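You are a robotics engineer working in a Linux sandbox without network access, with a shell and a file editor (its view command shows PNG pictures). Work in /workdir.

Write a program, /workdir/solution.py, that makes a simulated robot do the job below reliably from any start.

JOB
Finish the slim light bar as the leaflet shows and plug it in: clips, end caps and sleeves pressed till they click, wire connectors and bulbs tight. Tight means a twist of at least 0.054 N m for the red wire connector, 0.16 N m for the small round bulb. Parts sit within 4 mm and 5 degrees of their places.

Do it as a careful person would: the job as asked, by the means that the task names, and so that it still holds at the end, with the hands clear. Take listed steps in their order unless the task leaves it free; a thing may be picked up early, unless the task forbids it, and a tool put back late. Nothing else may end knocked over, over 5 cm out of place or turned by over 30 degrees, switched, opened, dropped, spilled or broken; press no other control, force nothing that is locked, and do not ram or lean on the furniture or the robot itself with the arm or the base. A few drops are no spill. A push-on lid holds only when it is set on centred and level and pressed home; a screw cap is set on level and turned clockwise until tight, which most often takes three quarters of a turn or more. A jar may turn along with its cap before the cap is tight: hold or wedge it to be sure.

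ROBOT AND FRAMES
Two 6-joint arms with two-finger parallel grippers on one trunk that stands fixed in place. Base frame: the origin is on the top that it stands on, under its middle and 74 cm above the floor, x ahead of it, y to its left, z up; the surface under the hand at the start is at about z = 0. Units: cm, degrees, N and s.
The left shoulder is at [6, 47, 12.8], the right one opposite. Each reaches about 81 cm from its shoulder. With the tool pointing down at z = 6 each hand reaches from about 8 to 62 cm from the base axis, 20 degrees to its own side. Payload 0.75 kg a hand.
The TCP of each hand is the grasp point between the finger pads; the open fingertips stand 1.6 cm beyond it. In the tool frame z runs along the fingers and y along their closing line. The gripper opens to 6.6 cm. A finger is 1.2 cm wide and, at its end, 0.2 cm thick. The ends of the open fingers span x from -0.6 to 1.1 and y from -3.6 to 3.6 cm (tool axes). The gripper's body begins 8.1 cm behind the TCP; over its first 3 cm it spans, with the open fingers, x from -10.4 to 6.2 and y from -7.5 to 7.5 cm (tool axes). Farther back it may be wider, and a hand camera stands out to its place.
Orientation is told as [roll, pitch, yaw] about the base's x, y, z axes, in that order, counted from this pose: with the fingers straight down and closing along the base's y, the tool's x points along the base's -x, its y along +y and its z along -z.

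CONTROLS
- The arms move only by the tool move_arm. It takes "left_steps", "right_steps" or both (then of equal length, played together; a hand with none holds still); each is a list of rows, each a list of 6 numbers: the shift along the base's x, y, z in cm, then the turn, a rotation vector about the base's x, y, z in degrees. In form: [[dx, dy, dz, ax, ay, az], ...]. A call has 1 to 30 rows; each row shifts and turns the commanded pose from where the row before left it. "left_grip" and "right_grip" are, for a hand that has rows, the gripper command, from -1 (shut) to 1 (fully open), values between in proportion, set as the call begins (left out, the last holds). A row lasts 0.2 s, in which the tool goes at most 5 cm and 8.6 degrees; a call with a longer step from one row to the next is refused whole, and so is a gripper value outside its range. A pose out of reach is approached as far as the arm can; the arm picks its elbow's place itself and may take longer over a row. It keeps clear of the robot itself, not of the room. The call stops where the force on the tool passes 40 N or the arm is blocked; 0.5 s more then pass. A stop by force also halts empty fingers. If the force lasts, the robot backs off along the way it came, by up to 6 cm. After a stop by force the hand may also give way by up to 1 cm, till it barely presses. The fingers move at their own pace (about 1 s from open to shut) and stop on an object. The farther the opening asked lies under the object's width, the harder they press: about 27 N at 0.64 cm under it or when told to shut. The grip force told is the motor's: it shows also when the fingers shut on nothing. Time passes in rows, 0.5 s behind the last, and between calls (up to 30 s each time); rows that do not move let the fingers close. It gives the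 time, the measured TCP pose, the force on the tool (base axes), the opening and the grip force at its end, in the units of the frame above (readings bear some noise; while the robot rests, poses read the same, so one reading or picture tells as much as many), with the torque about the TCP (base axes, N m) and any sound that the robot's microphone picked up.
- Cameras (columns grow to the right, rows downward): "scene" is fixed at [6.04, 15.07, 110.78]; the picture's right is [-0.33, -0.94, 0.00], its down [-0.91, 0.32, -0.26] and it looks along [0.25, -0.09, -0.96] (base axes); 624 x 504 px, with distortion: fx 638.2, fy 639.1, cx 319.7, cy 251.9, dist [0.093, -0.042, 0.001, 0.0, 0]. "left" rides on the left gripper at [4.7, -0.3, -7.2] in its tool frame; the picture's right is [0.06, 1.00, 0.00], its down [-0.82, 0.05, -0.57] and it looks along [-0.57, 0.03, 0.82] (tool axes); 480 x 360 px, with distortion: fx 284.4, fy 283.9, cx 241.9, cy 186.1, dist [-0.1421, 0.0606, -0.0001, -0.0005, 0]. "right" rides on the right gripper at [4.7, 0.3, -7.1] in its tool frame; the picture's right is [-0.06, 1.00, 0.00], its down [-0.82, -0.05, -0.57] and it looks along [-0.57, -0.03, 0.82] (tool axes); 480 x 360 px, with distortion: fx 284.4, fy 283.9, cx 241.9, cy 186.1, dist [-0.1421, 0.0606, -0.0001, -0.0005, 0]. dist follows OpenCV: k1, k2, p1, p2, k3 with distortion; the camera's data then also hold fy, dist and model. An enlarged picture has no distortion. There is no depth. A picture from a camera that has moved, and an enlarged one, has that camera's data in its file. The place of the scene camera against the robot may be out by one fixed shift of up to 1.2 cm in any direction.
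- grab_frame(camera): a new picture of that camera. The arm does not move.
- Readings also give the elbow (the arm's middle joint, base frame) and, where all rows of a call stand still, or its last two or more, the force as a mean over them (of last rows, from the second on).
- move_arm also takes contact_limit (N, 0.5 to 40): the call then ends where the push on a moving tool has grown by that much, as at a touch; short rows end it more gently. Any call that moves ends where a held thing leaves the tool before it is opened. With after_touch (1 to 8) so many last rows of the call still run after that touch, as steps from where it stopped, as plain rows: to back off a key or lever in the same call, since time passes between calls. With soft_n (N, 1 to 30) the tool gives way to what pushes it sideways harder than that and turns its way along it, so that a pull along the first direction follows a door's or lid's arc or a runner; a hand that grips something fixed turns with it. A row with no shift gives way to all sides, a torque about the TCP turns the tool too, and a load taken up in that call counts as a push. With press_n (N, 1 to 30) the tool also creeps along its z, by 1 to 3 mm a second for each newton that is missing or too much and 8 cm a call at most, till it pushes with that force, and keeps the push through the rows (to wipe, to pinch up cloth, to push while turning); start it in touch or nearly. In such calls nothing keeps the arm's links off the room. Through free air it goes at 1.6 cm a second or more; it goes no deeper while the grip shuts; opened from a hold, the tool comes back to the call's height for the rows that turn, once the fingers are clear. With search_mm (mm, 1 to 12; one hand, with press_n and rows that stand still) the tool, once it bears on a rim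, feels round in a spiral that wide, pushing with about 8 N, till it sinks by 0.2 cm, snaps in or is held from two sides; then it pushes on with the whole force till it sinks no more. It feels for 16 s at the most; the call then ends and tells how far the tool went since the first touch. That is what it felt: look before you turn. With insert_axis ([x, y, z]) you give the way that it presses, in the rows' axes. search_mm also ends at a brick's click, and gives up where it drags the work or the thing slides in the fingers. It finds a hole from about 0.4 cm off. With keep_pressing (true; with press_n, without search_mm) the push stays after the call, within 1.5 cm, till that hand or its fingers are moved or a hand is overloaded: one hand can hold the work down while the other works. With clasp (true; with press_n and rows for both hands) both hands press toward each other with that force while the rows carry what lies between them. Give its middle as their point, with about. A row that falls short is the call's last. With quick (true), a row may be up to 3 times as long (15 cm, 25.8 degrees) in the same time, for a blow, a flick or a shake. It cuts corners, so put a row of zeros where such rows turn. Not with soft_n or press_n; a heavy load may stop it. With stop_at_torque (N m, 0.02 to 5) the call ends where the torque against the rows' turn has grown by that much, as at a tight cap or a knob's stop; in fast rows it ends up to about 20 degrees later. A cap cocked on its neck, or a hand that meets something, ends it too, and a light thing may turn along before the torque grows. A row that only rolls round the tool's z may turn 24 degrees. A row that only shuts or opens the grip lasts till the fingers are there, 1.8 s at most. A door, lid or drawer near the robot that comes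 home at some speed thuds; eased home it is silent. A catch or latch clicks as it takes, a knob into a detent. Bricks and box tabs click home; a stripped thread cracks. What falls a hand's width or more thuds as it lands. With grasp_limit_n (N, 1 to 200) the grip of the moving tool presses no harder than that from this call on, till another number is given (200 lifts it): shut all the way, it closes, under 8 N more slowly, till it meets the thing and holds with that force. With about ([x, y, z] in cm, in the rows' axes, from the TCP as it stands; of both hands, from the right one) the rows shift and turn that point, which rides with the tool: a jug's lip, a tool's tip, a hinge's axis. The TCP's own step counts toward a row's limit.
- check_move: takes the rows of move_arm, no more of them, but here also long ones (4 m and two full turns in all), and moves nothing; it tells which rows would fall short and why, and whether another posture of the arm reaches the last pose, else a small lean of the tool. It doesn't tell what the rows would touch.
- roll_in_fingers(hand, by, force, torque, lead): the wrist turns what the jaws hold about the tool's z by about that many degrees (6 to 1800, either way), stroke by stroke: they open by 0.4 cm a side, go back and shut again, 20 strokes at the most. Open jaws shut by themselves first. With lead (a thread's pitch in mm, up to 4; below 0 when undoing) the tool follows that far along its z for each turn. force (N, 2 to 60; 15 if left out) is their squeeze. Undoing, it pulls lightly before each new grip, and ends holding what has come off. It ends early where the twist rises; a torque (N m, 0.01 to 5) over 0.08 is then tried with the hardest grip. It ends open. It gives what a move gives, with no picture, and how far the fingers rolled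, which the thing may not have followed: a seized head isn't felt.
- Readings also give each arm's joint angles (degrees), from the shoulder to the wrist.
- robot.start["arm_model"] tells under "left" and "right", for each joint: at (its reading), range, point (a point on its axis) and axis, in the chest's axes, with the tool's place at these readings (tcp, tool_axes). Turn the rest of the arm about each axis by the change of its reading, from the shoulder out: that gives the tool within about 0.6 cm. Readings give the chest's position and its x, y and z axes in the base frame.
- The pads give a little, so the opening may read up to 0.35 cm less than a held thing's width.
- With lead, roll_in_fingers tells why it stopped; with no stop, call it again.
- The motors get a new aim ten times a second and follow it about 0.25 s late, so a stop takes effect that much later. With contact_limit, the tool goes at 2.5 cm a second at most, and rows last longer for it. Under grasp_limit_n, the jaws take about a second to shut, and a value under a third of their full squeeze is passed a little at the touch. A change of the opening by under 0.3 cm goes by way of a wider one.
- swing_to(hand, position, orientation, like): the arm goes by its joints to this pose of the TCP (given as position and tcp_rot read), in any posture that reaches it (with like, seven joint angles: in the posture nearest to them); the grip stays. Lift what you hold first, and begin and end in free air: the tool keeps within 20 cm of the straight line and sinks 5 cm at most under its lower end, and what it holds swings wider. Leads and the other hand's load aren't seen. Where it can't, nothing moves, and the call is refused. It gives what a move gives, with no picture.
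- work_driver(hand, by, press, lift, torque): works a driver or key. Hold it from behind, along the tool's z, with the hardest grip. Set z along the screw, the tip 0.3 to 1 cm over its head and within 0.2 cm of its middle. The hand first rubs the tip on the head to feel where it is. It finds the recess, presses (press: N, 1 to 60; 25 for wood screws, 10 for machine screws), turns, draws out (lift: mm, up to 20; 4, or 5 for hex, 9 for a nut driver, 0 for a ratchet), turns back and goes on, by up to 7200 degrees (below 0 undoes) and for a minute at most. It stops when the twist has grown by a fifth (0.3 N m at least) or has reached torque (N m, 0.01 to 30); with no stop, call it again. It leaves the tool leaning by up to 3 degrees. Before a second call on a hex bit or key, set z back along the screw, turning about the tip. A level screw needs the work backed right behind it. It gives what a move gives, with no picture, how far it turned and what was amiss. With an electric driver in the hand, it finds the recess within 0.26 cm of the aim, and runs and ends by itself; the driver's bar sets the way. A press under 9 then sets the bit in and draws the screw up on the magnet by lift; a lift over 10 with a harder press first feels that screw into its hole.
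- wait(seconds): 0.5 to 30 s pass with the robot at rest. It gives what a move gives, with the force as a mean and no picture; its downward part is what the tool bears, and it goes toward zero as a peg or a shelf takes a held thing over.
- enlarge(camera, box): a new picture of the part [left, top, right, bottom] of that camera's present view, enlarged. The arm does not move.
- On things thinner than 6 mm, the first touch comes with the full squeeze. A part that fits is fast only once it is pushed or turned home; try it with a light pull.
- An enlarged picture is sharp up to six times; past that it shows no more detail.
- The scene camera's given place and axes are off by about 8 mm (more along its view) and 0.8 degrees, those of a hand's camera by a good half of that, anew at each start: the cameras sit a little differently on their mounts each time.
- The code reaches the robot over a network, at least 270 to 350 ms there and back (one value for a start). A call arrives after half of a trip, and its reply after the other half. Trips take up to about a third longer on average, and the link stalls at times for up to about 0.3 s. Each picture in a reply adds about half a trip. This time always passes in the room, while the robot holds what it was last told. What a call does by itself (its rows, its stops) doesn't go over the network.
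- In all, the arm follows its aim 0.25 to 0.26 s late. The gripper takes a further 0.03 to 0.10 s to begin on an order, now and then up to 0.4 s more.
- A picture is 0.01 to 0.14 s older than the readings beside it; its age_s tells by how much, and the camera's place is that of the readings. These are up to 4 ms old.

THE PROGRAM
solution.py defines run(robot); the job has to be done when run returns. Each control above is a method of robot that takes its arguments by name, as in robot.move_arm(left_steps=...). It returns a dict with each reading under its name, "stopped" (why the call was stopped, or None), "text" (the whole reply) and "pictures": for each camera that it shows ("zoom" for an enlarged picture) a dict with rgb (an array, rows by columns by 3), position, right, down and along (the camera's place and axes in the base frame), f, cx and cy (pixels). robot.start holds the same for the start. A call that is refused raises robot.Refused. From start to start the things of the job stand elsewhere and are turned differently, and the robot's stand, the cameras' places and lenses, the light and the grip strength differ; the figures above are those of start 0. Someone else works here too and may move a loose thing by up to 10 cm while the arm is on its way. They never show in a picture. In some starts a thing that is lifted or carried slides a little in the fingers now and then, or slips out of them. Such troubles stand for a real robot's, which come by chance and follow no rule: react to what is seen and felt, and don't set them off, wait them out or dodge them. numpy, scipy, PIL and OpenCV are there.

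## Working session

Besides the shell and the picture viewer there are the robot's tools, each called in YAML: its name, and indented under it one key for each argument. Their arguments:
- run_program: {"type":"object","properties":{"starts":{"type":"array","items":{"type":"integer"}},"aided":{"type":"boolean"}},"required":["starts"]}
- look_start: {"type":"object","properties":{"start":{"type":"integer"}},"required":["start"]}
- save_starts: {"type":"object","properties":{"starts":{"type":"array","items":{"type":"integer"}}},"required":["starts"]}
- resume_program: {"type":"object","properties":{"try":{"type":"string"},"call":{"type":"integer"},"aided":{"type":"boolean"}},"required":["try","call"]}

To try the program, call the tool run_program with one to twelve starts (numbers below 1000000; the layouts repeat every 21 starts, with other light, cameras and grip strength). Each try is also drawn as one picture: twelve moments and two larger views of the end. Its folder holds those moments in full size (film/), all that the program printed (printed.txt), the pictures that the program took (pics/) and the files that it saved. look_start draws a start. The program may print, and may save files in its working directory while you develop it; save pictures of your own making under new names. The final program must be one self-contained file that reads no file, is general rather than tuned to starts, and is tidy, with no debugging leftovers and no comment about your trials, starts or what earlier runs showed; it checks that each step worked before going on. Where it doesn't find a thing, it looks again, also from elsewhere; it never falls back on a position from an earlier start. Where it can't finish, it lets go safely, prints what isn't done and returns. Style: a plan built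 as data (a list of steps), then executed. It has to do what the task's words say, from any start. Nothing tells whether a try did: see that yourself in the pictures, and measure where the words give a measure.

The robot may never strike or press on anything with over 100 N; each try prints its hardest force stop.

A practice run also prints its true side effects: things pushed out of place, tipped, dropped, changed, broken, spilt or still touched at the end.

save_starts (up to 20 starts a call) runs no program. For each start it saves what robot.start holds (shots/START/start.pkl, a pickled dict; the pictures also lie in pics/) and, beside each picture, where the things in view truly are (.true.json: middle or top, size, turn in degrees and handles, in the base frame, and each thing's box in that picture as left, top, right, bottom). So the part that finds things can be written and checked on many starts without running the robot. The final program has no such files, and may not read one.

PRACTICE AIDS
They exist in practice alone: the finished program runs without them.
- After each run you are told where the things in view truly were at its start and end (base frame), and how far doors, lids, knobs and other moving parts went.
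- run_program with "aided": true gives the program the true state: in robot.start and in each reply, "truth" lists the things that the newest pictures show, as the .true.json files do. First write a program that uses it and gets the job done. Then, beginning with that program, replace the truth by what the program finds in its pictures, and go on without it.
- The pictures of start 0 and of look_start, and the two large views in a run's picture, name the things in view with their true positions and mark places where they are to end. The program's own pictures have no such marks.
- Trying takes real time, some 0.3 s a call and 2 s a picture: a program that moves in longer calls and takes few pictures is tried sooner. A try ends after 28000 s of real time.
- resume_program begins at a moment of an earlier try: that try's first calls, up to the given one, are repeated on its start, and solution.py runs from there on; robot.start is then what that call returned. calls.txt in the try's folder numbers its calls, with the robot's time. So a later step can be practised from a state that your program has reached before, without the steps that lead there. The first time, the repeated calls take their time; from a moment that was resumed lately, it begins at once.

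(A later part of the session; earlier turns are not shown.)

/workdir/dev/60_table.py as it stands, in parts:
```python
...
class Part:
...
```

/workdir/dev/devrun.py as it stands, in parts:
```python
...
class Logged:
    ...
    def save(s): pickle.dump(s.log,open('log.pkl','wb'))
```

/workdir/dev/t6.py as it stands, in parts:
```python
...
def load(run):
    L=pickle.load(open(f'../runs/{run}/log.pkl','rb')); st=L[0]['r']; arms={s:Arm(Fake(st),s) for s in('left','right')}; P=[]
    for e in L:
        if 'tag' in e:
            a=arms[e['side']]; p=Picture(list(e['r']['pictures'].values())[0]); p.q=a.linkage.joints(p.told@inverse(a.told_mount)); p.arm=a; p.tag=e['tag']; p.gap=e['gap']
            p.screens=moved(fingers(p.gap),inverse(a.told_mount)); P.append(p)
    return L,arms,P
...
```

```bash
cd /workdir/dev; cat 50_arm.py 55_bar.py
```

```text
# ---------------------------------------------------------------- an arm: kinematics, calibration, moves

class Trouble(Exception):
    """A step did not go as planned."""


class Linkage:
    """Joints: swivel, shoulder, elbow, forearm roll, wrist pitch, wrist roll."""
    LOWER = np.array([-170, -95, 17, -165, 8, -168])
    UPPER = np.array([170, 67, 170, 165, 123, 168])
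    CRANK = 11.31  # the upper arm's line leads the shoulder's angle by this much

    def __init__(self, model, chest):
        points = np.array(model["point"], float) + chest
        self.shoulder = points[1]
        self.upper, self.fore = length(points[3] - points[1]), length(points[5] - points[3])
        self.hand = length(np.add(model["tcp"], chest) - points[5])

    def chain(self, q):
        """Elbow, wrist and the tool's pose."""
        swivel = turn_z(q[0])
        elbow = self.shoulder + swivel @ turn_y(q[1] + self.CRANK)[:, 2] * self.upper
        forearm = swivel @ turn_y(q[1] + q[2])
        wrist = elbow + forearm[:, 2] * self.fore
        axes = forearm @ turn_z(q[3]) @ turn_y(q[4]) @ turn_z(q[5])
        return elbow, wrist, pose(wrist + axes[:, 2] * self.hand, axes)

    def tool(self, q):
        return self.chain(q)[2]

    def joints(self, tool):
        """The elbow-up posture; a pose out of reach gives the straight arm."""
        way = tool[:3, 3] - self.hand * tool[:3, 2] - self.shoulder
        cosine = (way @ way - self.upper ** 2 - self.fore ** 2) / (2 * self.upper * self.fore)
        bend = math.acos(np.clip(cosine, -1, 1))
        lean = math.atan2(length(way[:2]), way[2]) - math.atan2(self.fore * math.sin(bend),
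                                                                 self.upper + self.fore * math.cos(bend))
        m = (turn_z(heading(way)) @ turn_y(math.degrees(lean + bend))).T @ tool[:3, :3]
        return np.array([heading(way), math.degrees(lean) - self.CRANK, math.degrees(bend) + self.CRANK,
                         heading(m[:, 2]), angle_between(m[:, 2], Z), heading((-m[2, 0], m[2, 1]))])

    def slopes(self, q):
        tool = self.tool(q)
        return np.column_stack([step_to(self.tool(q + step), tool) * 1e3 for step in np.eye(6) * 1e-3])

    def allows(self, q, spare=0):
        return bool(np.all(q > self.LOWER + spare) and np.all(q < self.UPPER - spare))


def read_pose(reply, side):
    axes = Rotation.from_euler("xyz", reply[side + "_tcp_rot"], degrees=True).as_matrix() @ DOWN
    return pose(reply[side + "_position"], axes)


class Calibration:
    """Where the hand truly is in the bar's frame, learnt from pictures of the bar and the fingers.

    The unknowns are the joints' offsets, the camera's mount, the base's pose and the sag of two joints.
    """
    SPREAD = np.r_[0.6, 0.6, 0.7, 2, 2, 2, 0.45, 0.45, 0.45, 0.4, 0.4, 0.4, 2, 2, 0.2, 0.25, 0.25, 1, 0.3, 0.3]

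    def __init__(self, linkage, mount, base):
        self.linkage, self.told_mount, self.rough_base = linkage, mount, base
        self.x = np.zeros(len(self.SPREAD))
        self.covariance = np.diag(self.SPREAD ** 2)
        self.records = []

    def offsets(self, q, x):
        sag = np.sin(np.radians([q[1] + q[2], q[1] + q[2] + q[4]]))
        return x[:6] + (0, 0, x[18] * sag[0], 0, x[19] * sag[1], 0)

    def base(self, x=None):
        return self.rough_base @ motion((self.x if x is None else x)[12:18])

    def mount(self, x=None):
        return self.told_mount @ motion((self.x if x is None else x)[6:12])

    def tool(self, q, x=None):
        x = self.x if x is None else x
        return self.base(x) @ self.linkage.tool(q + self.offsets(q, x))

    def camera(self, q, x=None):
        """The camera's pose at these joint readings; with none, its pose in the tool's frame."""
        return self.mount(x) if q is None else self.tool(q, x) @ self.mount(x)

    def joints(self, tool):
        q = self.linkage.joints(inverse(self.base()) @ tool)
        return q - self.offsets(q - self.x[:6], self.x)

    def slopes(self, q):
        back = inverse(self.camera(q))
        return np.column_stack([six_of(back @ self.camera(q, self.x + step)) * 1e3
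                                for step in np.eye(len(self.x)) * 1e-3])

    def doubt(self, q, floor=(0.05, 0.15)):
        """A basis for what the camera's pose may be off by, as a motion of the bar's frame."""
        slopes = self.slopes(q)
        spread = slopes @ self.covariance @ slopes.T + np.diag(np.repeat(floor, 3) ** 2)
        return adjoint(self.camera(q)) @ np.linalg.cholesky(spread)

    def learn(self, q, fit):
        """Takes in a fit that was made from the camera pose which this calibration gave."""
        camera = inverse(fit.frame) @ self.camera(q)
        information = adjoint(camera).T @ fit.information @ adjoint(camera)
        floor = np.diag(np.repeat((0.015, 0.05), 3) ** 2)
        spread = 2 * np.linalg.inv(information + 1e-4 * np.eye(6)) + floor
        self.records.append([q, camera, np.linalg.inv(np.linalg.cholesky(spread)), None])
        for _ in range(3):
            normal, pull = np.diag(self.SPREAD ** -2.0), -self.x / self.SPREAD ** 2
            for record in self.records:
                q, camera, scale, slopes = record
                if slopes is None or len(self.records) < 8:
                    slopes = record[3] = scale @ self.slopes(q)
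                miss = scale @ six_of(inverse(self.camera(q)) @ camera)
                trust = 1 / (1 + miss @ miss / 20)
                normal, pull = normal + trust * slopes.T @ slopes, pull + trust * slopes.T @ miss
            self.covariance = np.linalg.inv(normal)
            self.x = self.x + self.covariance @ pull


class Arm:
    """Moves one arm by its joints.

    Friction makes each joint trail its command by some play, which is fed forward. A Kalman filter
    tracks that play and the commanded pose, which the robot does not tell.
    """
    PLAY = np.array([0.18, 1.0, 0.5, 0.15, 0.2, 0.2])
    OPEN = 6.6

    def __init__(self, robot, side):
        self.robot, self.side = robot, side
        self.sign = 1 if side == "left" else -1
        self.linkage = Linkage(robot.start["arm_model"][side], np.array(robot.start["chest position"]))
        self.told_mount = inverse(read_pose(robot.start, side)) @ Picture(robot.start["pictures"][side]).told
        self.calibration = None
        self.held = []  # a model of what the fingers hold, in the tool's frame
        self.play = self.PLAY.copy()
        self.covariance = np.diag(np.r_[np.zeros(6), (0.2 * self.PLAY) ** 2])
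        self.take(robot.start)
        self.lose_aim()

    def take(self, reply):
        self.q = self.linkage.joints(read_pose(reply, self.side))
        self.gap = reply[self.side + "_finger_gap"]
        self.force = np.array(reply.get(self.side + "_mean force", reply[self.side + "_force"]))
        self.reply = reply
        return reply

    @property
    def tool(self):
        return self.calibration.tool(self.q)

    def joints(self, tool):
        return self.calibration.joints(tool)

    def reaches(self, tool, spare=0):
        return self.linkage.allows(self.joints(tool), spare)

    def send(self, rows, gap=None, **options):
        if gap is not None:
            options[self.side + "_grip"] = float(np.clip(2 * gap / self.OPEN - 1, -1, 1))
        return self.take(self.robot.move_arm(**{self.side + "_steps": np.array(rows, float).tolist()}, **options))

    def lose_aim(self):
        """After a stop or a press the command lies somewhere near the hand."""
        self.aim = self.linkage.tool(self.q)
        self.covariance[:6], self.covariance[:, :6] = 0, 0
        self.covariance[:6, :6] = np.diag(np.repeat((0.6, 0.8), 3) ** 2)

    def learn_play(self, way, travel):
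        drift = np.r_[np.repeat((0.02, 0.02), 3) + 0.003 * travel, self.PLAY * (0.02 + 0.002 * travel)]
        self.covariance += np.diag(np.minimum(drift, np.r_[np.full(6, 0.2), 0.1 * self.PLAY]) ** 2)
        to_joints = np.linalg.inv(self.linkage.slopes(self.q))
        moving = np.abs(way) == 1
        miss = (way * self.play - to_joints @ step_to(self.aim, self.linkage.tool(self.q)))[moving]
        slopes = np.c_[to_joints, -np.diag(way)][moving]
        noise = np.diag((0.1 * self.PLAY) ** 2) + to_joints @ np.diag(np.repeat((0.01, 0.03), 3) ** 2) @ to_joints.T
        gain = self.covariance @ slopes.T @ np.linalg.inv(slopes @ self.covariance @ slopes.T
                                                          + noise[np.ix_(moving, moving)])
        change = gain @ miss
        self.covariance -= gain @ slopes @ self.covariance
        self.aim = turned(shifted(self.aim, change[:3]), change[3:6])
        self.play = np.clip(self.play + change[6:], 0.4 * self.PLAY, 1.8 * self.PLAY)

    def follow(self, path, rest=1, **options):
        """Goes through these joint readings, one to a row."""
        start, rows, run = self.q, [], np.zeros(6)
        for before, q in zip([start, *path], path):
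            step = q - before
            run = np.where(step * run >= 0, run + step, step)
            way = np.clip(run / (0.04 * self.PLAY), -1, 1)
            aim = self.linkage.tool(q + way * self.play)
            row = step_to(aim, self.aim)
            count = math.ceil(max(length(row[:3]) / 4.9, length(row[3:]) / 8.5, 1))
            rows += [row / count] * count
            self.aim = aim
        rows += [np.zeros(6)] * rest
        for first in range(0, len(rows), 30):
            if self.send(rows[first:first + 30], **options)["stopped"]:
                self.lose_aim()
                return self.reply
        self.learn_play(way, np.abs(self.q - start).max())
        return self.reply

    def line(self, tool, step=3.0):
        """Joint readings along a straight line from the present pose."""
        start = self.tool
        way = step_to(tool, start)
        count = math.ceil(max(length(way[:3]) / step, length(way[3:]) / 8, 1))
        return [self.joints(turned(shifted(start, way[:3] * k / count), way[3:] * k / count))
                for k in range(1, count + 1)]

    def settle(self, tool, within=(0.05, 0.05, 0.15), tries=5):
        """Corrects the pose till it lies within these bounds. Small shifts are left to the three big joints."""
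        for _ in range(tries):
            miss = step_to(tool, self.tool)
            if length(miss[3:]) > 0.5 or length(miss[:3]) > 0.6:
                self.follow(self.line(tool))
            elif np.any(np.abs(miss[:3]) > within):
                shift = self.calibration.base()[:3, :3].T @ np.where(np.abs(miss[:3]) > np.divide(within, 2), miss[:3], 0)
                self.follow([self.q + np.r_[np.linalg.solve(self.linkage.slopes(self.q)[:3, :3], shift), 0, 0, 0]])
            else:
                break
        return step_to(tool, self.tool)

    def look(self, box=None):
        """A picture from the hand's camera, and that camera's pose."""
        if box is None:
            picture = Picture(self.robot.grab_frame(camera=self.side)["pictures"][self.side])
        else:
            picture = Picture(self.robot.enlarge(camera=self.side, box=[int(v) for v in box])["pictures"]["zoom"])
        if box is None:
            self.q = self.linkage.joints(picture.told @ inverse(self.told_mount))
        picture.screens = moved(fingers(self.gap) + self.held, inverse(self.calibration.mount()))
        return picture


# ---------------------------------------------------------------- finding the bar

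def from_above(picture, image, grid, height):
    """The image as it lies on a surface over this grid of (x, y), and where the picture shows that surface."""
    points = carry(inverse(picture.camera), np.dstack([grid, np.broadcast_to(height, grid.shape[:2])]))
    pixels = picture.project(points)
    return sampled(image, pixels), picture.shows(points) & (sampled(picture.clear(), pixels) > 0.5)


def surface_tints(pictures):
    """The chroma of the wood and of the board in the pictures of one camera."""
    grid = np.dstack(np.meshgrid(np.arange(-28.0, 17), np.arange(-44.0, 45), indexing="ij"))
    on_board = np.all((grid > BOARD[0].corners.min(0)[:2]) & (grid < BOARD[0].corners.max(0)[:2]), -1)
    views = [from_above(picture, picture.chroma(), grid, BOARD_TOP * on_board) for picture in pictures]
    return [np.median(np.vstack([chroma[seen & where] for chroma, seen in views]), 0)
            for where in (~on_board, on_board & (grid[..., 0] > 4))]


def rough_bar(pictures):
    """The bar's frame in the robot's base: where its board covers the most blue."""
    xs, ys = np.arange(0.0, 75), np.arange(-65.0, 65)
    total, count = 0, 0
    for picture in pictures:
        blue = (picture.smooth[..., 2] - picture.smooth[..., 0]) / (picture.smooth.sum(2) + 30)
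        blue, seen = from_above(picture, blue, np.dstack(np.meshgrid(xs, ys, indexing="ij")), BOARD_TOP)
        total, count = total + blue * seen, count + seen
    blue = total / np.maximum(count, 1)
    low, high = np.percentile(blue[count > 0], (25, 92))
    blue = np.clip((blue - low) / (high - low) - 0.4, -0.4, 0.6) * (count > 0)
    grid = np.dstack(np.meshgrid(np.arange(-30.0, 31), np.arange(-50.0, 51), indexing="ij"))
    best = []
    for yaw in range(-10, 11):
        own = grid @ turn_z(yaw)[:2, :2]
        inside = np.all((own > BOARD[0].corners.min(0)[:2]) & (own < BOARD[0].corners.max(0)[:2]), -1)
        score = cv2.filter2D(blue, -1, inside / inside.sum(), borderType=cv2.BORDER_CONSTANT)
        i, j = np.unravel_index(score.argmax(), score.shape)
        best.append((score[i, j] - 0.0005 * yaw ** 2, xs[i], ys[j], yaw))
    _, x, y, yaw = max(best)
    return pose((x, y, 0), turn_z(yaw))
```

```bash
cd /workdir/dev; cat 60_table.py; cat t12.py t8.py ds.py dv.py devrun.py e6.py
```

```text
# ---------------------------------------------------------------- what stands on the table

@dataclass(eq=False)
class Part:
    kind: Kind
    frame: np.ndarray
    trust: float  # how well its last picture bore it out, from 0 to 1
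    evidence: float  # the same as an amount, to weigh one way to lie against another
    state: str = "loose"  # or "held", or "fitted"

    @property
    def middle(self):
        return carry(self.frame, self.kind.middle)

    @property
    def model(self):
        return moved(self.kind.model, self.frame)


def disc(radius):
    return cv2.getStructuringElement(cv2.MORPH_ELLIPSE, (2 * round(radius) + 1,) * 2)


class Relief:
    """The height of things on the table, and the same widened by some margins."""
    CELL, CORNER, SHAPE = 0.2, np.array([-60, -80]), (600, 800)

    def __init__(self, model):
        self.maps = {0: np.zeros(self.SHAPE, np.float32)}
        bodies = [carry(frame, solid.corners) for solid, frame in model if isinstance(solid, Solid)]
        for corners in sorted(bodies, key=lambda corners: corners[:, 2].max()):
            cells = ((corners[:, 1::-1] - self.CORNER[::-1]) / self.CELL).round().astype(np.int32)
            cv2.fillConvexPoly(self.maps[0], cv2.convexHull(cells), float(corners[:, 2].max()))

    def height(self, points, margin=0):
        if margin not in self.maps:
            self.maps[margin] = cv2.dilate(self.maps[0], disc(margin / self.CELL))
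        cells = np.clip(((points[..., :2] - self.CORNER) / self.CELL).round().astype(int), 0, np.subtract(self.SHAPE, 1))
        return self.maps[margin][cells[..., 0], cells[..., 1]]

    def headroom(self, points, margin=0):
        return float((points[..., 2] - self.height(points, margin)).min())


class Table:
    """All that is known to stand on the table, in the bar's frame."""
    CELL = 0.4

    def __init__(self, base, shoulders):
        self.base = base  # the robot's base
        feet = [Round(x, y, z, radius, weight=0) for x, y, _ in shoulders for z, radius in (((0, 2.5), 11.5), ((0, 16), 8.5))]
        self.robot = placed(feet + [Round(0, 0, (0, 8), 6, weight=0), Round(0, 0, (0, 90), 3, weight=0)], base)
        self.leaflet = []
        self.parts = []
        self.floors = Relief(placed([BOARD[0], FRAME[0]]))
        xs, ys = np.arange(-4, 76, self.CELL), np.arange(-62, 62, self.CELL)
        self.grid = np.dstack(np.meshgrid(xs, ys, indexing="ij")) + base[:2, 3]
        self.ground = self.floors.height(self.grid)
        self.clutter = np.zeros(self.ground.shape, bool)

    def of(self, kind, state):
        return [part for part in self.parts if part.kind is kind and part.state == state]

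    def things(self, without=()):
        """A model of everything but the bar and its board."""
        parts = [part for part in self.parts if part.state != "held" and part not in without]
        return self.robot + self.leaflet + [item for part in parts for item in part.model]

    def model(self, without=()):
        return placed(BOARD + FRAME + CHANNEL) + self.things(without)

    def find_leaflet(self, pictures):
        sights = [(picture, picture.camera) for picture in pictures]
        fits = [fit_model(sights, LEAFLET, pose((19, y, 0)), np.diag([1.2, 2.5, 0.01, 0.01, 0.3, 2]), count=1)
                for y in range(-16, 17, 8)]
        self.leaflet = placed(LEAFLET_ROOM, max(fits, key=lambda fit: fit.quality).frame)

    def vote(self, pictures, colour, level, others=()):
        """For each cell of the table, how far the pictures agree on this colour at this height over it."""
        total, weight = 0, 0.25
        for picture in pictures:
            free = ~picture.covered(others, inverse(picture.camera), 1)
            found, seen = from_above(picture, np.dstack([picture.colour(colour), free]), self.grid, self.ground + level)
            near = seen * found[..., 1] * 15 / np.linalg.norm(self.grid - picture.camera[:2, 3], axis=2).clip(15)
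            total, weight = total + near * found[..., 0], weight + near
        return np.float32(total / weight)

    def find_clutter(self, pictures):
        """Big patches that are not bare table: a cloth, the floor beyond the edge."""
        covered = np.uint8((self.vote(pictures, "bare", 0) < 0.2) & (self.ground == 0))
        self.clutter = cv2.dilate(cv2.erode(covered, disc(4.5 / self.CELL)), disc(5.5 / self.CELL)) > 0

    def likely_spots(self, kind, pictures, others, count):
        """Where the pictures agree on a patch of the part's colour and size, as (x, y, yaw)."""
        share = self.vote(pictures, kind.colour, carry(kind.resting(0, 0, 0), kind.middle)[2], others) * ~self.clutter
        half = np.array({COVER: (2.9, 23.2), BULB: (2.3, 2.3), SLEEVE: (2.9, 2.9), CAP: (1.6, 1.6)}.get(kind, (0.8, 0.8)))
        reach = np.arange(-round((half.max() + 3) / self.CELL), round((half.max() + 3) / self.CELL) + 1) * self.CELL
        around = np.dstack(np.meshgrid(reach, reach, indexing="ij"))
        yaws = np.arange(-90, 90, 3) if kind is COVER else [0]
        scores = []
        for yaw in yaws:
            outside = ((np.abs(around @ turn_z(yaw)[:2, :2]) - half).max(2) if kind is COVER
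                       else np.linalg.norm(around, axis=2) - half[0])
            inner = (outside <= 0) & (outside > (-1.1 if kind is SLEEVE else -9))
            rim = (outside > 1) & (outside < 2.5) | (outside < -1.7) & (kind is SLEEVE)
            scores.append(cv2.filter2D(share, -1, inner / inner.sum() - rim / rim.sum(), borderType=cv2.BORDER_CONSTANT))
        score, yaw = np.max(scores, 0), np.take(yaws, np.argmax(scores, 0))
        spots = []
        while len(spots) < count and score.max() > 0.05:
            best = np.unravel_index(score.argmax(), score.shape)
            spots.append((*self.grid[best], yaw[best]))
            score[np.linalg.norm(self.grid - self.grid[best], axis=2) < half[0] + 1.6] = 0
        return spots

    def leeway(self, kind, frame, shift, spin):
        """A basis for how a part may lie off this resting pose: more if it lies across an edge."""
        points = carry(frame, kind.points)
        foot = points[points[:, 2] < points[:, 2].min() + 1]
        step = self.floors.height(foot, 0.4).max() > self.floors.height(foot).min()
        lying = kind.turns == 0 and frame[2, 2] < 0.7
        tilt = 9 if step else 5 if lying else 0.6
        tilts = (min(tilt, 1.5), tilt) if kind is COVER else (tilt, tilt)
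        spread = np.diag([shift, shift, 0.3 if step else 0.07, *tilts, spin if kind.turns or lying else 0.01])
        return adjoint(inverse(frame) @ pose(carry(frame, kind.middle))) @ spread

    def judge(self, kind, pictures, others, guess, shift=0.4, spin=8):
        """Fits a part near the guess. Gives it with how far it is to be believed."""
        place = carry(guess, kind.middle)
        others = [(solid, frame) for solid, frame in others
                  if length(carry(frame, solid.centre) - place) < (solid.radius or 0) + kind.radius + 12]
        fit = fit_model([(picture, picture.camera) for picture in pictures], kind.model, guess,
                        self.leeway(kind, guess, shift, spin), others, count=1)
        inside, spill, area = 0, 0, 5
        for picture in pictures:
            in_camera = inverse(picture.camera)
            free = (picture.clear() > 0) & ~picture.covered(others, in_camera, 1)
            around = round(1.5 * picture.focus[0] / length(picture.camera[:3, 3] - place))
            own, near, far = (picture.covered(kind.model, in_camera @ fit.frame, margin) & free for margin in (0, 2, around))
            colour = picture.colour(kind.colour)
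            inside, spill, area = inside + colour[own].sum(), spill + colour[far & ~near].sum(), area + own.sum()
        match = min(inside / area / (0.3 if kind is SLEEVE else 0.6), 1) ** 0.5 * (1 - min(0.7 * spill / area, 0.5))
        trust = fit.quality * match * fit.support / (fit.support + 3) - 0.003 * fit.strain ** 2
        return Part(kind, fit.frame, trust, (fit.support - 0.3 * fit.support / max(fit.quality, 0.01)) * match)

    def identify(self, kind, pictures, others, spot):
        """The best fit of a part near this spot, over all its ways to lie."""
        place = np.array([*spot[:2], float(self.floors.height(np.array(spot[:2])))])
        pictures = sorted((p for p in pictures if p.sees(place + kind.middle, others) or kind is COVER),
                          key=lambda p: length(p.camera[:3, 3] - place))[:6 if kind is COVER else 3]
        parts = []
        for rest, rotation in enumerate(kind.rests):
            upright = turn(rotation)[2, 2] ** 2 > 0.9
            yaws = [spot[2]] if kind is COVER else [0] if upright and not kind.turns else range(0, 180 if upright else 360, 20)
            guesses = [slide(pictures, kind, kind.resting(*place, yaw, rest)) for yaw in yaws]
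            for _, guess in sorted(guesses, key=lambda item: -item[0])[:2 if upright else 3]:
                parts.append(self.judge(kind, pictures, others, guess, spin=2 if kind is COVER else 8))
                parts[-1].evidence *= 0.95 if rest else 1
        self.last_all = parts
        return max(parts, key=lambda part: part.evidence)

    def find(self, kind, pictures):
        """Adds the parts of this kind that are not known yet, as far as the pictures show them."""
        wanted = kind.count - sum(part.kind is kind for part in self.parts)
        others, found = self.model()[1:], []
        for spot in self.likely_spots(kind, pictures, others, wanted + 4):
            if sum(part.trust > 0.55 for part in found) < wanted:
                part = self.identify(kind, pictures, others, spot)
                if all(length(part.middle - other.middle) > min(kind.radius, 3) for other in found):
                    found.append(part)
        found.sort(key=lambda part: -part.trust)
        self.last = found
        self.parts += [part for part in found[:wanted] if part.trust > 0.4]


def slide(pictures, kind, guess):
    """Slides a part over the table to where its outline best meets the edges: the score and that pose."""
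    steps = np.linspace(-1, 1, 11) * np.clip(0.6 * kind.radius, 0.8, 2.5)
    shifts = np.array(list(product(steps, steps)))
    score = np.zeros(len(shifts))
    for picture in pictures:
        in_camera = inverse(picture.camera) @ guess
        outline = Outline(picture, kind.model, in_camera, spacing=3)
        if len(outline.points):
            pixels, normals, rates = outline.linearised(in_camera, np.r_[guess[:2, :3].T, np.zeros((3, 2))])
            blur = int(np.clip(0.7 * np.abs(rates).max() * (steps[1] - steps[0]), 1, 5))
            found = sampled(picture.directions(blur), pixels + np.einsum("nik,hk->hni", rates, shifts))
            doubled = np.c_[normals[:, 0] ** 2 - normals[:, 1] ** 2, 2 * normals.prod(1)]
            score += np.einsum("hnk,nk,n->h", found, doubled, outline.weights) / (outline.weights.sum() + 10)
    return score.max(), shifted(guess, (*shifts[score.argmax()], 0))
exec(open('ds.py').read())
NAME={'cap':'end cap'}
def world(s):
    P,T=dataset(s); o=pickle.load(open(f'ds{s}.pkl','rb'))['origin']
    for p in P: p.camera=p.cam
    S=[p for p in P if p.tag=='survey']
    for side in('left','right'):
        t=surface_tints([p for p in S if p.side==side])
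        for p in P:
            if p.side==side: p.tints=t
    return P,S,T,Table(pose(-o),[(6,47,12.8),(6,-47,12.8)])
if __name__=='__main__':
  for s in map(int,sys.argv[1:]):
    P,S,T,W=world(s); t0=time.time(); W.find_leaflet(S); W.find_clutter(S); out=[f'{s}: leaf {time.time()-t0:.1f}s']
    for k in KINDS:
        t0=time.time(); W.find(k,S); tt=[t for t in T if NAME.get(t['kind'],t['kind'])==k.name]; o=[]
        for p in W.last:
            t=min(tt,key=lambda t:length(t['c']-p.middle)); d=length(t['c']-carry(p.frame,(0,0,t['size'][2]/2))); tl=angle_between(p.frame[:3,2],Z)
            o.append('%.2f'%p.trust+('' if d<0.25 and abs(tl-t['tilt'])<5 else '(d%.1f T%.0f/%d)'%(d,tl,t['tilt']) if d<2 else '(X %.0f,%.0f)'%tuple(p.middle[:2])))
        out.append(f'{k.name[-4:]} '+' '.join(o)+' [%.0fs]'%(time.time()-t0))
    print(' | '.join(out),flush=True); out=[]
    for p in P:
        if p.kind and p.kind!='cover':
            k=[k for k in KINDS if k.name==NAME.get(p.kind,p.kind)][0]; me=min([q for q in W.parts if q.kind is k],key=lambda q:length(q.middle-p.c))
            FT=[F for ss,t,F in pickle.load(open(f'fit_{p.kind}.pkl','rb'))[0] if ss==s and t['centre']==p.tag['centre']][0]
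            if k is PLUG: FT=FT@pose((0,0,-1.6))
            for pics in ([p],[p]+S):
                r=W.identify(k,pics,W.model([me])[1:],(*me.middle[:2],0)); d=r.middle-carry(FT,k.middle); a=angle_between(r.frame[:3,2],FT[:3,2])
                rival=max([q.evidence for q in W.last_all if angle_between(q.frame[:3,2],r.frame[:3,2])>40]+[0])/r.evidence
                if length(d)>0.12 or a>3 or rival>0.85 or r.trust<0.5: out.append('%s%d T%d tr%.2f d%s a%.0f riv%.2f'%(k.name[-4:],len(pics),p.tag['tilt'],r.trust,d,a,rival))
    print('     ','; '.join(out),flush=True)
exec(open('t6.py').read().split("if __name__")[0])
M=placed(BOARD+FRAME+CHANNEL)
def prepare(run):
    L,arms,P=load(run)
    B=rough_bar([p for p in P if p.tag=='survey']); log=[]
    for a in arms.values():
        c=a.calibration=Calibration(a.linkage,a.told_mount,inverse(B)); mine=[p for p in P if p.arm is a]; sv=[p for p in mine if p.tag=='survey']
        for p in mine: p.screens=[]
        f=fit_model([(p,c.camera(None)) for p in sv],finger_outline(6.6),np.eye(4),c.doubt(None)); c.learn(None,f); log.append('| f%.2f'%f.quality)
        for p in mine: p.screens=moved(fingers(p.gap),inverse(c.mount()))
        sv.sort(key=lambda p:-Outline(p,M,inverse(c.camera(p.q))).weights.sum())
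        for p in sv+[p for p in mine if p.tag!='survey']:
            f=fit_model([(p,c.camera(p.q))],M,np.eye(4),c.doubt(p.q))
            if p.tag=='survey': log.append('%.2f/%.0f/%.1f'%(f.quality,f.support,f.strain))
            if f.quality>0.5 and f.support>40: c.learn(p.q,f)
    plug=[t for t in L[0]['all'] if 'plug' in t['name']][0]; o=np.array(plug['centre'][:2]+[0])+(12.2,31.4,0)
    print(run,B[:2,3]-o[:2],heading(B[:,0]),*log)
    out=dict(origin=o,truth=L[0]['all'],pics=[dict(data=list(e['r']['pictures'].values())[0],cam=p.arm.calibration.camera(p.q),mount=p.arm.calibration.mount(),gap=p.gap,tag=p.tag,side=p.arm.side) for e,p in zip([e for e in L if 'tag' in e],P)])
    pickle.dump(out,open(f'ds{run.split("start")[1]}.pkl','wb'))
for run in sys.argv[1:]: prepare(run)
exec(open('dv.py').read())
LAY=(0,1,5,6,9,11,15,16,19)
def dataset(s):
    D=pickle.load(open(f'ds{s}.pkl','rb')); P=[]
    for d in D['pics']:
        p=Picture(d['data']); p.screens=moved(fingers(d['gap']),inverse(d['mount'])); p.cam=d['cam']; p.tag=d['tag']; p.side=d['side']; p.mount=d['mount']; P.append(p)
        if isinstance(p.tag,dict): p.kind=p.tag['name'].split()[-1]; p.c=np.array(p.tag['centre'])-D['origin']
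        else: p.kind=None
    T=[dict(t,kind=t['name'].split()[-1],c=np.array(t['centre'])-D['origin']) for t in D['truth'] if 'centre' in t]
    return P,T
def crop(p,c,half,items=(),size=240,gamma=0.7):
    x=carry(inverse(p.cam),c); u,v=p.project(x); h=half*p.focus[0]/x[2]; k=size/2/h
    A=np.array([[k,0,size/2-k*u],[0,k,size/2-k*v]])
    im=cv2.warpAffine((255*(p.rgb/255)**gamma).astype(np.uint8),A,(size,size),flags=cv2.INTER_CUBIC)
    for model,T,col in items:
        o=Outline(p,model,inverse(p.cam)@T,spacing=max(6/k,0.5))
        for a,b in p.project(carry(inverse(p.cam)@T,o.points))@A[:,:2].T+A[:,2]: cv2.circle(im,(int(a*16),int(b*16)),10,col,-1,cv2.LINE_AA,4)
    return im
import os,glob,pickle,time,json,sys
os.environ['OMP_NUM_THREADS']='1';os.environ['OPENBLAS_NUM_THREADS']='1'
for _f in sorted(glob.glob('/workdir/dev/[0-9][0-9]_*.py')): exec(compile(open(_f).read(),_f,'exec'))
from PIL import Image
np.set_printoptions(precision=2, suppress=True, linewidth=200)
def rpy(a): return Rotation.from_euler('xyz',a,degrees=True).as_matrix()@DOWN
def overlay(pic,items,scale=2,gamma=0.8):
    im=(255*(pic.rgb/255)**gamma).astype(np.uint8); im=cv2.resize(im,None,fx=scale,fy=scale,interpolation=cv2.INTER_CUBIC)
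    for model,T,col in items:
        o=Outline(pic,model,T,spacing=3)
        for u,v in pic.project(carry(T,o.points)): cv2.circle(im,(int(((u+.5)*scale-.5)*16),int(((v+.5)*scale-.5)*16)),14,col,-1,cv2.LINE_AA,4)
    return im
def sheet(ims,cols,out='/workdir/pics/a.png',labels=None):
    h=max(i.shape[0] for i in ims);w=max(i.shape[1] for i in ims); rows=(len(ims)+cols-1)//cols
    W=np.zeros((h*rows,w*cols,3),np.uint8)
    for k,i in enumerate(ims):
        i=np.ascontiguousarray(i.astype(np.uint8))
        if labels: cv2.putText(i,str(labels[k]),(4,16),0,0.5,(255,255,0),1,cv2.LINE_AA)
        W[k//cols*h:k//cols*h+i.shape[0],k%cols*w:k%cols*w+i.shape[1]]=i
    Image.fromarray(W).save(out)


# ---- development harness
import pickle, time, os, copy
np.set_printoptions(precision=2, suppress=True, linewidth=200)
class Logged:
    def __init__(s, robot):
        s._r=robot; s.start=robot.start; s.Refused=robot.Refused; s.log=[dict(name='start',kw={},r=robot.start)]; s.n=0; s.truth=robot.start.get('truth')
    def __getattr__(s, name):
        f=getattr(s._r,name)
        def call(**kw):
            r=f(**kw); s.n+=1
            if 'truth' in r: s.truth=r['truth']
            s.log.append(dict(name=name,kw=kw,r=r)); return r
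        return call
    def save(s): pickle.dump(s.log,open('log.pkl','wb'))
def aimed(x,y,z,yaw,lean=0,sg=1): return pose((x,sg*y,z),turn_z(sg*yaw)@turn_y(-lean)@DOWN)
VIEWS=[(44,32,34,60),(40,32,30,30),(40,24,34,0),(36,20,34,-135),(36,20,30,-165),(32,24,34,-180)]
def run(robot):
    robot=Logged(robot); truth={}
    for t in robot.start['truth']: truth[(t['name'],tuple(t['centre']))]=t
    arms={s:Arm(robot,s) for s in('left','right')}
    def go(a,T):
        q1=a.linkage.joints(T); n=int(max(np.abs(q1-a.q).max()/7,length(T[:3,3]-a.linkage.tool(a.q)[:3,3])/3,1))+2
        a.follow([a.q+(q1-a.q)*(0.5-0.5*math.cos(math.pi*(k+1)/n)) for k in range(n)],rest=1)
        if a.reply['stopped']: print('stopped',a.reply['stopped'])
    def snap(a,tag):
        r=robot.grab_frame(camera=a.side); robot.log[-1].update(tag=tag,side=a.side,gap=a.gap)
        for t in r['truth']: truth[(t['name'],tuple(t['centre']))]=t
    go(arms['right'],aimed(20,45,24,0,0,-1))
    for side,a in arms.items():
        sg=a.sign
        for v in VIEWS: go(a,aimed(*v,0,sg)); snap(a,'survey')
        todo=[t for t in truth.values() if t['name'].split()[-1] in ('cover','clip','connector','cap','sleeve','bulb','plug') and (t['centre'][1]>-2)==(sg==1)]
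        rng=np.random.default_rng(1)
        for t in sorted(todo,key=lambda t:t['centre'][1]*sg):
            c=np.array(t['centre']); sw=heading(c-a.linkage.shoulder)
            for lean in (0,15,30):
                R=turn_z(sw)@turn_y(-lean)@turn_z(rng.uniform(-90,90))@DOWN
                T=pose(c-R[:,2]*max(9,(13.5-c[2])/-R[2,2]),R)
                if a.linkage.allows(a.linkage.joints(T),2) and T[0,3]<58: go(a,T); snap(a,t); break
            else: print('skip',t['name'],c)
        go(a,aimed(20,45,24,0,0,sg))
    robot.log[0]['all']=list(truth.values()); robot.save()
```

View /workdir/start0/pics/000_scene.png

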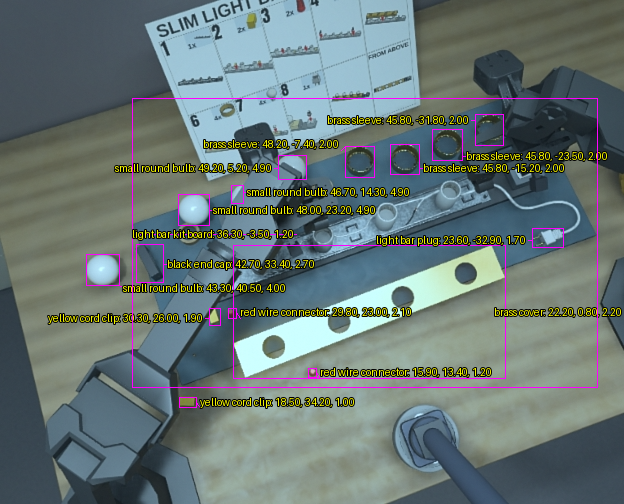

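```bash
cd /workdir/dev; python3 - <<'E'
s=open('60_table.py').read()
s=s.replace('''    evidence: float  # the same as an amount, to weigh one way to lie against another\n''','')
s=s.replace('''        trust = fit.quality * match * fit.support / (fit.support + 3) - 0.003 * fit.strain ** 2
        return Part(kind, fit.frame, trust, (fit.support - 0.3 * fit.support / max(fit.quality, 0.01)) * match)''','''        return Part(kind, fit.frame, fit.quality * match * fit.support / (fit.support + 3) - 0.003 * fit.strain ** 2)''')
s=s.replace("parts[-1].evidence *= 0.95 if rest else 1","parts[-1].trust -= 0.02 if rest else 0").replace("key=lambda part: part.evidence","key=lambda part: part.trust")
open('60_table.py','w').write(s)
s=open('t12.py').read()
s=s.replace("q.evidence","q.trust").replace("/r.evidence","/max(r.trust,0.01)")
open('t12.py','w').write(s)
E
nproc; (timeout 550 python3 t12.py 0 1 5 6 9 > o1.txt 2>&1 &  timeout 550 python3 t12.py 11 15 16 19 > o2.txt 2>&1; wait); cat o1.txt o2.txt
```

```text
2
0: leaf 3.9s | over 0.88 [1s] | bulb 0.74 0.66 0.65 0.50 0.13(X -38,41) 0.10(X -10,-34) 0.10(X -5,59) 0.08(X -12,58) [7s] | eeve 0.83 0.80 0.79 0.78 [1s] | plug 0.65 [1s] |  cap 0.66 0.59 [3s] | clip 0.80 0.72 [5s] | ctor 0.80 0.79 [2s]
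Traceback (most recent call last):
  File "/workdir/dev/t12.py", line 24, in <module>
    k=[k for k in KINDS if k.name==NAME.get(p.kind,p.kind)][0]; me=min([q for q in W.parts if q.kind is k],key=lambda q:length(q.middle-p.c))
      ~~~~~~~~~~~~~~~~~~~~~~~~~~~~~~~~~~~~~~~~~~~~~~~~~~~~~^^^
IndexError: list index out of range
11: leaf 4.8s | over 0.91 [2s] | bulb 0.78 0.78 0.76 0.51 0.19(X -9,-34) 0.16(X 20,-33) 0.09(X -38,-16) 0.09(X -36,-1) [7s] | eeve 0.81 0.79 0.78 0.76 [1s] | plug 0.62 [1s] |  cap 0.76 0.70 [3s] | clip 0.82 0.66(d0.4 T5/25) [6s] | ctor 0.82 0.81 [2s]
      clip1 T25 tr0.75 d[-0.13  0.08 -0.38] a16 riv0.76; clip13 T25 tr0.70 d[-0.13  0.09 -0.41] a16 riv0.82
15: leaf 3.4s | over 0.93 [1s] | bulb 0.82 0.75 0.71 0.69 [3s] | eeve 0.79 0.78 0.78 0.59(d0.6 T6/18) [1s] | plug 0.57 0.35(X 13,-39) 0.24(X 12,45) [4s] |  cap 0.64 0.57 [3s] | clip 0.70 0.57 [3s] | ctor 0.76 0.74 [2s]
      clip1 T0 tr0.49 d[0.12 0.01 0.05] a0 riv0.92; clip1 T0 tr0.78 d[ 0.14  0.01 -0.02] a8 riv0.80; eeve1 T18 tr0.55 d[ 0.08 -0.01 -0.51] a3 riv0.00
16: leaf 3.1s | over 0.92 [1s] | bulb 0.73 0.66 0.66 0.43(X 12,41) 0.24(X -9,-34) 0.20(X 3,37) 0.19(X 15,-45) 0.08(X -14,58) [10s] | eeve 0.77(d0.3 T0/0) 0.75(d0.3 T0/0) 0.75(d0.5 T13/15) 0.72 [1s] | plug 0.62 0.34(X 12,37) 0.24(X 3,37) [3s] |  cap 0.58 0.52(X -11,-23) 0.50(d0.3 T0/0) 0.39(X 11,39) 0.11(X -8,24) [8s] | clip 0.72 0.70 [4s] | ctor 0.77 0.75 [1s]
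       cap1 T13 tr0.65 d[-0.16  0.25 -0.43] a11 riv0.38;  cap13 T13 tr0.60 d[-0.03  0.01 -0.16] a3 riv0.46; bulb1 T83 tr0.41 d[ 0.45  1.31 -0.07] a140 riv0.90; bulb13 T83 tr0.42 d[ 0.5   1.25 -0.08] a134 riv0.91; eeve1 T15 tr0.41 d[ 0.19 -0.58 -0.49] a23 riv0.00; eeve13 T15 tr0.57 d[ 0.02 -0.01 -0.15] a1 riv0.00;  cap1 T0 tr0.00 d[-28.2   21.49   0.94] a1 riv0.00;  cap13 T0 tr0.00 d[-28.2   21.49   0.94] a1 riv0.00
19: leaf 2.8s | over 0.90 [1s] | bulb 0.68 0.68 0.67 0.65 [4s] | eeve 0.78(d0.4 T0/0) 0.75(d0.4 T0/0) 0.70 0.63(d0.3 T0/0) [1s] | plug 0.61 0.22(X -8,44) 0.15(X -10,40) [4s] |  cap 0.61 0.54(d0.4 T13/15) 0.31(X -10,-24) 0.23(X -8,-36) [12s] | clip 0.75 0.70 [5s] | ctor 0.81 0.78 [2s]
      clip1 T90 tr0.59 d[-0.02 -0.    0.03] a0 riv0.87; clip13 T90 tr0.60 d[-0.02  0.    0.03] a0 riv0.96;  cap1 T0 tr0.45 d[ 0.12 -0.14  0.03] a1 riv0.68; eeve1 T0 tr0.78 d[ 0.01  0.04 -0.25] a0 riv0.00; eeve13 T0 tr0.74 d[-0.03  0.07 -0.37] a1 riv0.00; eeve13 T0 tr0.63 d[-0.07 -0.1   0.01] a0 riv0.00;  cap1 T15 tr0.45 d[-0.46 -0.2  -0.19] a21 riv0.76;  cap13 T15 tr0.51 d[ 0.09 -0.03 -0.31] a2 riv0.48
```

```bash
cd /workdir; ls runs | tail -12; ls runs/010_start*/ | head -30; ls runs/010_start*/film | head; python3 - <<'E'
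import pickle
s=pickle.load(open('/workdir/shots/0/start.pkl','rb'))
print(s.keys()); print(s['arm_model']['left'])
E
```

```text
009_start0
009_start16
009_start6
009_start9
010_start1
010_start11
010_start15
010_start16
010_start19
010_start5
010_start6
010_start9
runs/010_start1/:
calls.txt
film
film.png
log.pkl
pics
printed.txt
solution.py

runs/010_start11/:
calls.txt
film
film.png
log.pkl
pics
printed.txt
solution.py

runs/010_start15/:
calls.txt
film
film.png
log.pkl
pics
printed.txt
solution.py

runs/010_start16/:
calls.txt
film
runs/010_start1/film:
00_0s.png
01_12s.png
02_24s.png
03_35s.png
04_50s.png
05_66s.png
06_73s.png
07_84s.png
08_96s.png
dict_keys(['stopped', 'text', 't', 'left_position', 'left_tcp_rot', 'left_force', 'left_ft_torque', 'left_finger_gap', 'left_grasp_force', 'left_joint angles', 'left_elbow', 'right_position', 'right_tcp_rot', 'right_force', 'right_ft_torque', 'right_finger_gap', 'right_grasp_force', 'right_joint angles', 'right_elbow', 'chest position', 'chest axes', 'pictures', 'arm_model'])
{'at': [52.3, 19.4, 0.0, 63.43, 0.07, 98.01, 52.23], 'range': [[-175.0, 175.0], [-104.0, 70.0], [0.0, 0.0], [2.0, 178.0], [-175.0, 175.0], [-105.0, 126.0], [-175.0, 175.0]], 'point': [[6.0, 47.0, -4.8], [6.0, 47.0, 0.0], [6.0, 47.0, 0.0], [15.53, 34.67, 26.32], [27.66, 18.97, 28.82], [33.73, 11.12, 30.06], [33.63, 11.23, 19.59]], 'axis': [[0.0, 0.0, -1.0], [0.7913, 0.6115, 0.0], [0.0, 0.0, 0.0], [0.7913, 0.6115, 0.0], [-0.6067, 0.7851, -0.1248], [0.7913, 0.6114, -0.0012], [0.0099, -0.0109, 0.9999]], 'slides': [False, False, False, False, False, False, False], 'tcp': [33.54, 11.34, 10.09], 'tool_axes': [[-1.0, 0.0006, 0.0091], [0.0007, 0.9999, 0.0109], [-0.0091, 0.0109, -0.9999]]}
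```

```bash
cd /workdir; python3 - <<'E'
from PIL import Image
import glob
f=sorted(glob.glob('runs/010_start1/film/*'))
print(f, Image.open(f[0]).size)
ims=[Image.open(x).convert('RGB') for x in (f[2],f[5])]
w,h=ims[0].size
W=Image.new('RGB',(2*w,h))
for i,im in enumerate(ims): W.paste(im,(i*w,0))
W.save('pics/a.png')
E
```

```text
['runs/010_start1/film/00_0s.png', 'runs/010_start1/film/01_12s.png', 'runs/010_start1/film/02_24s.png', 'runs/010_start1/film/03_35s.png', 'runs/010_start1/film/04_50s.png', 'runs/010_start1/film/05_66s.png', 'runs/010_start1/film/06_73s.png', 'runs/010_start1/film/07_84s.png', 'runs/010_start1/film/08_96s.png', 'runs/010_start1/film/09_114s.png', 'runs/010_start1/film/10_129s.png', 'runs/010_start1/film/11_140s.png'] (640, 400)
```

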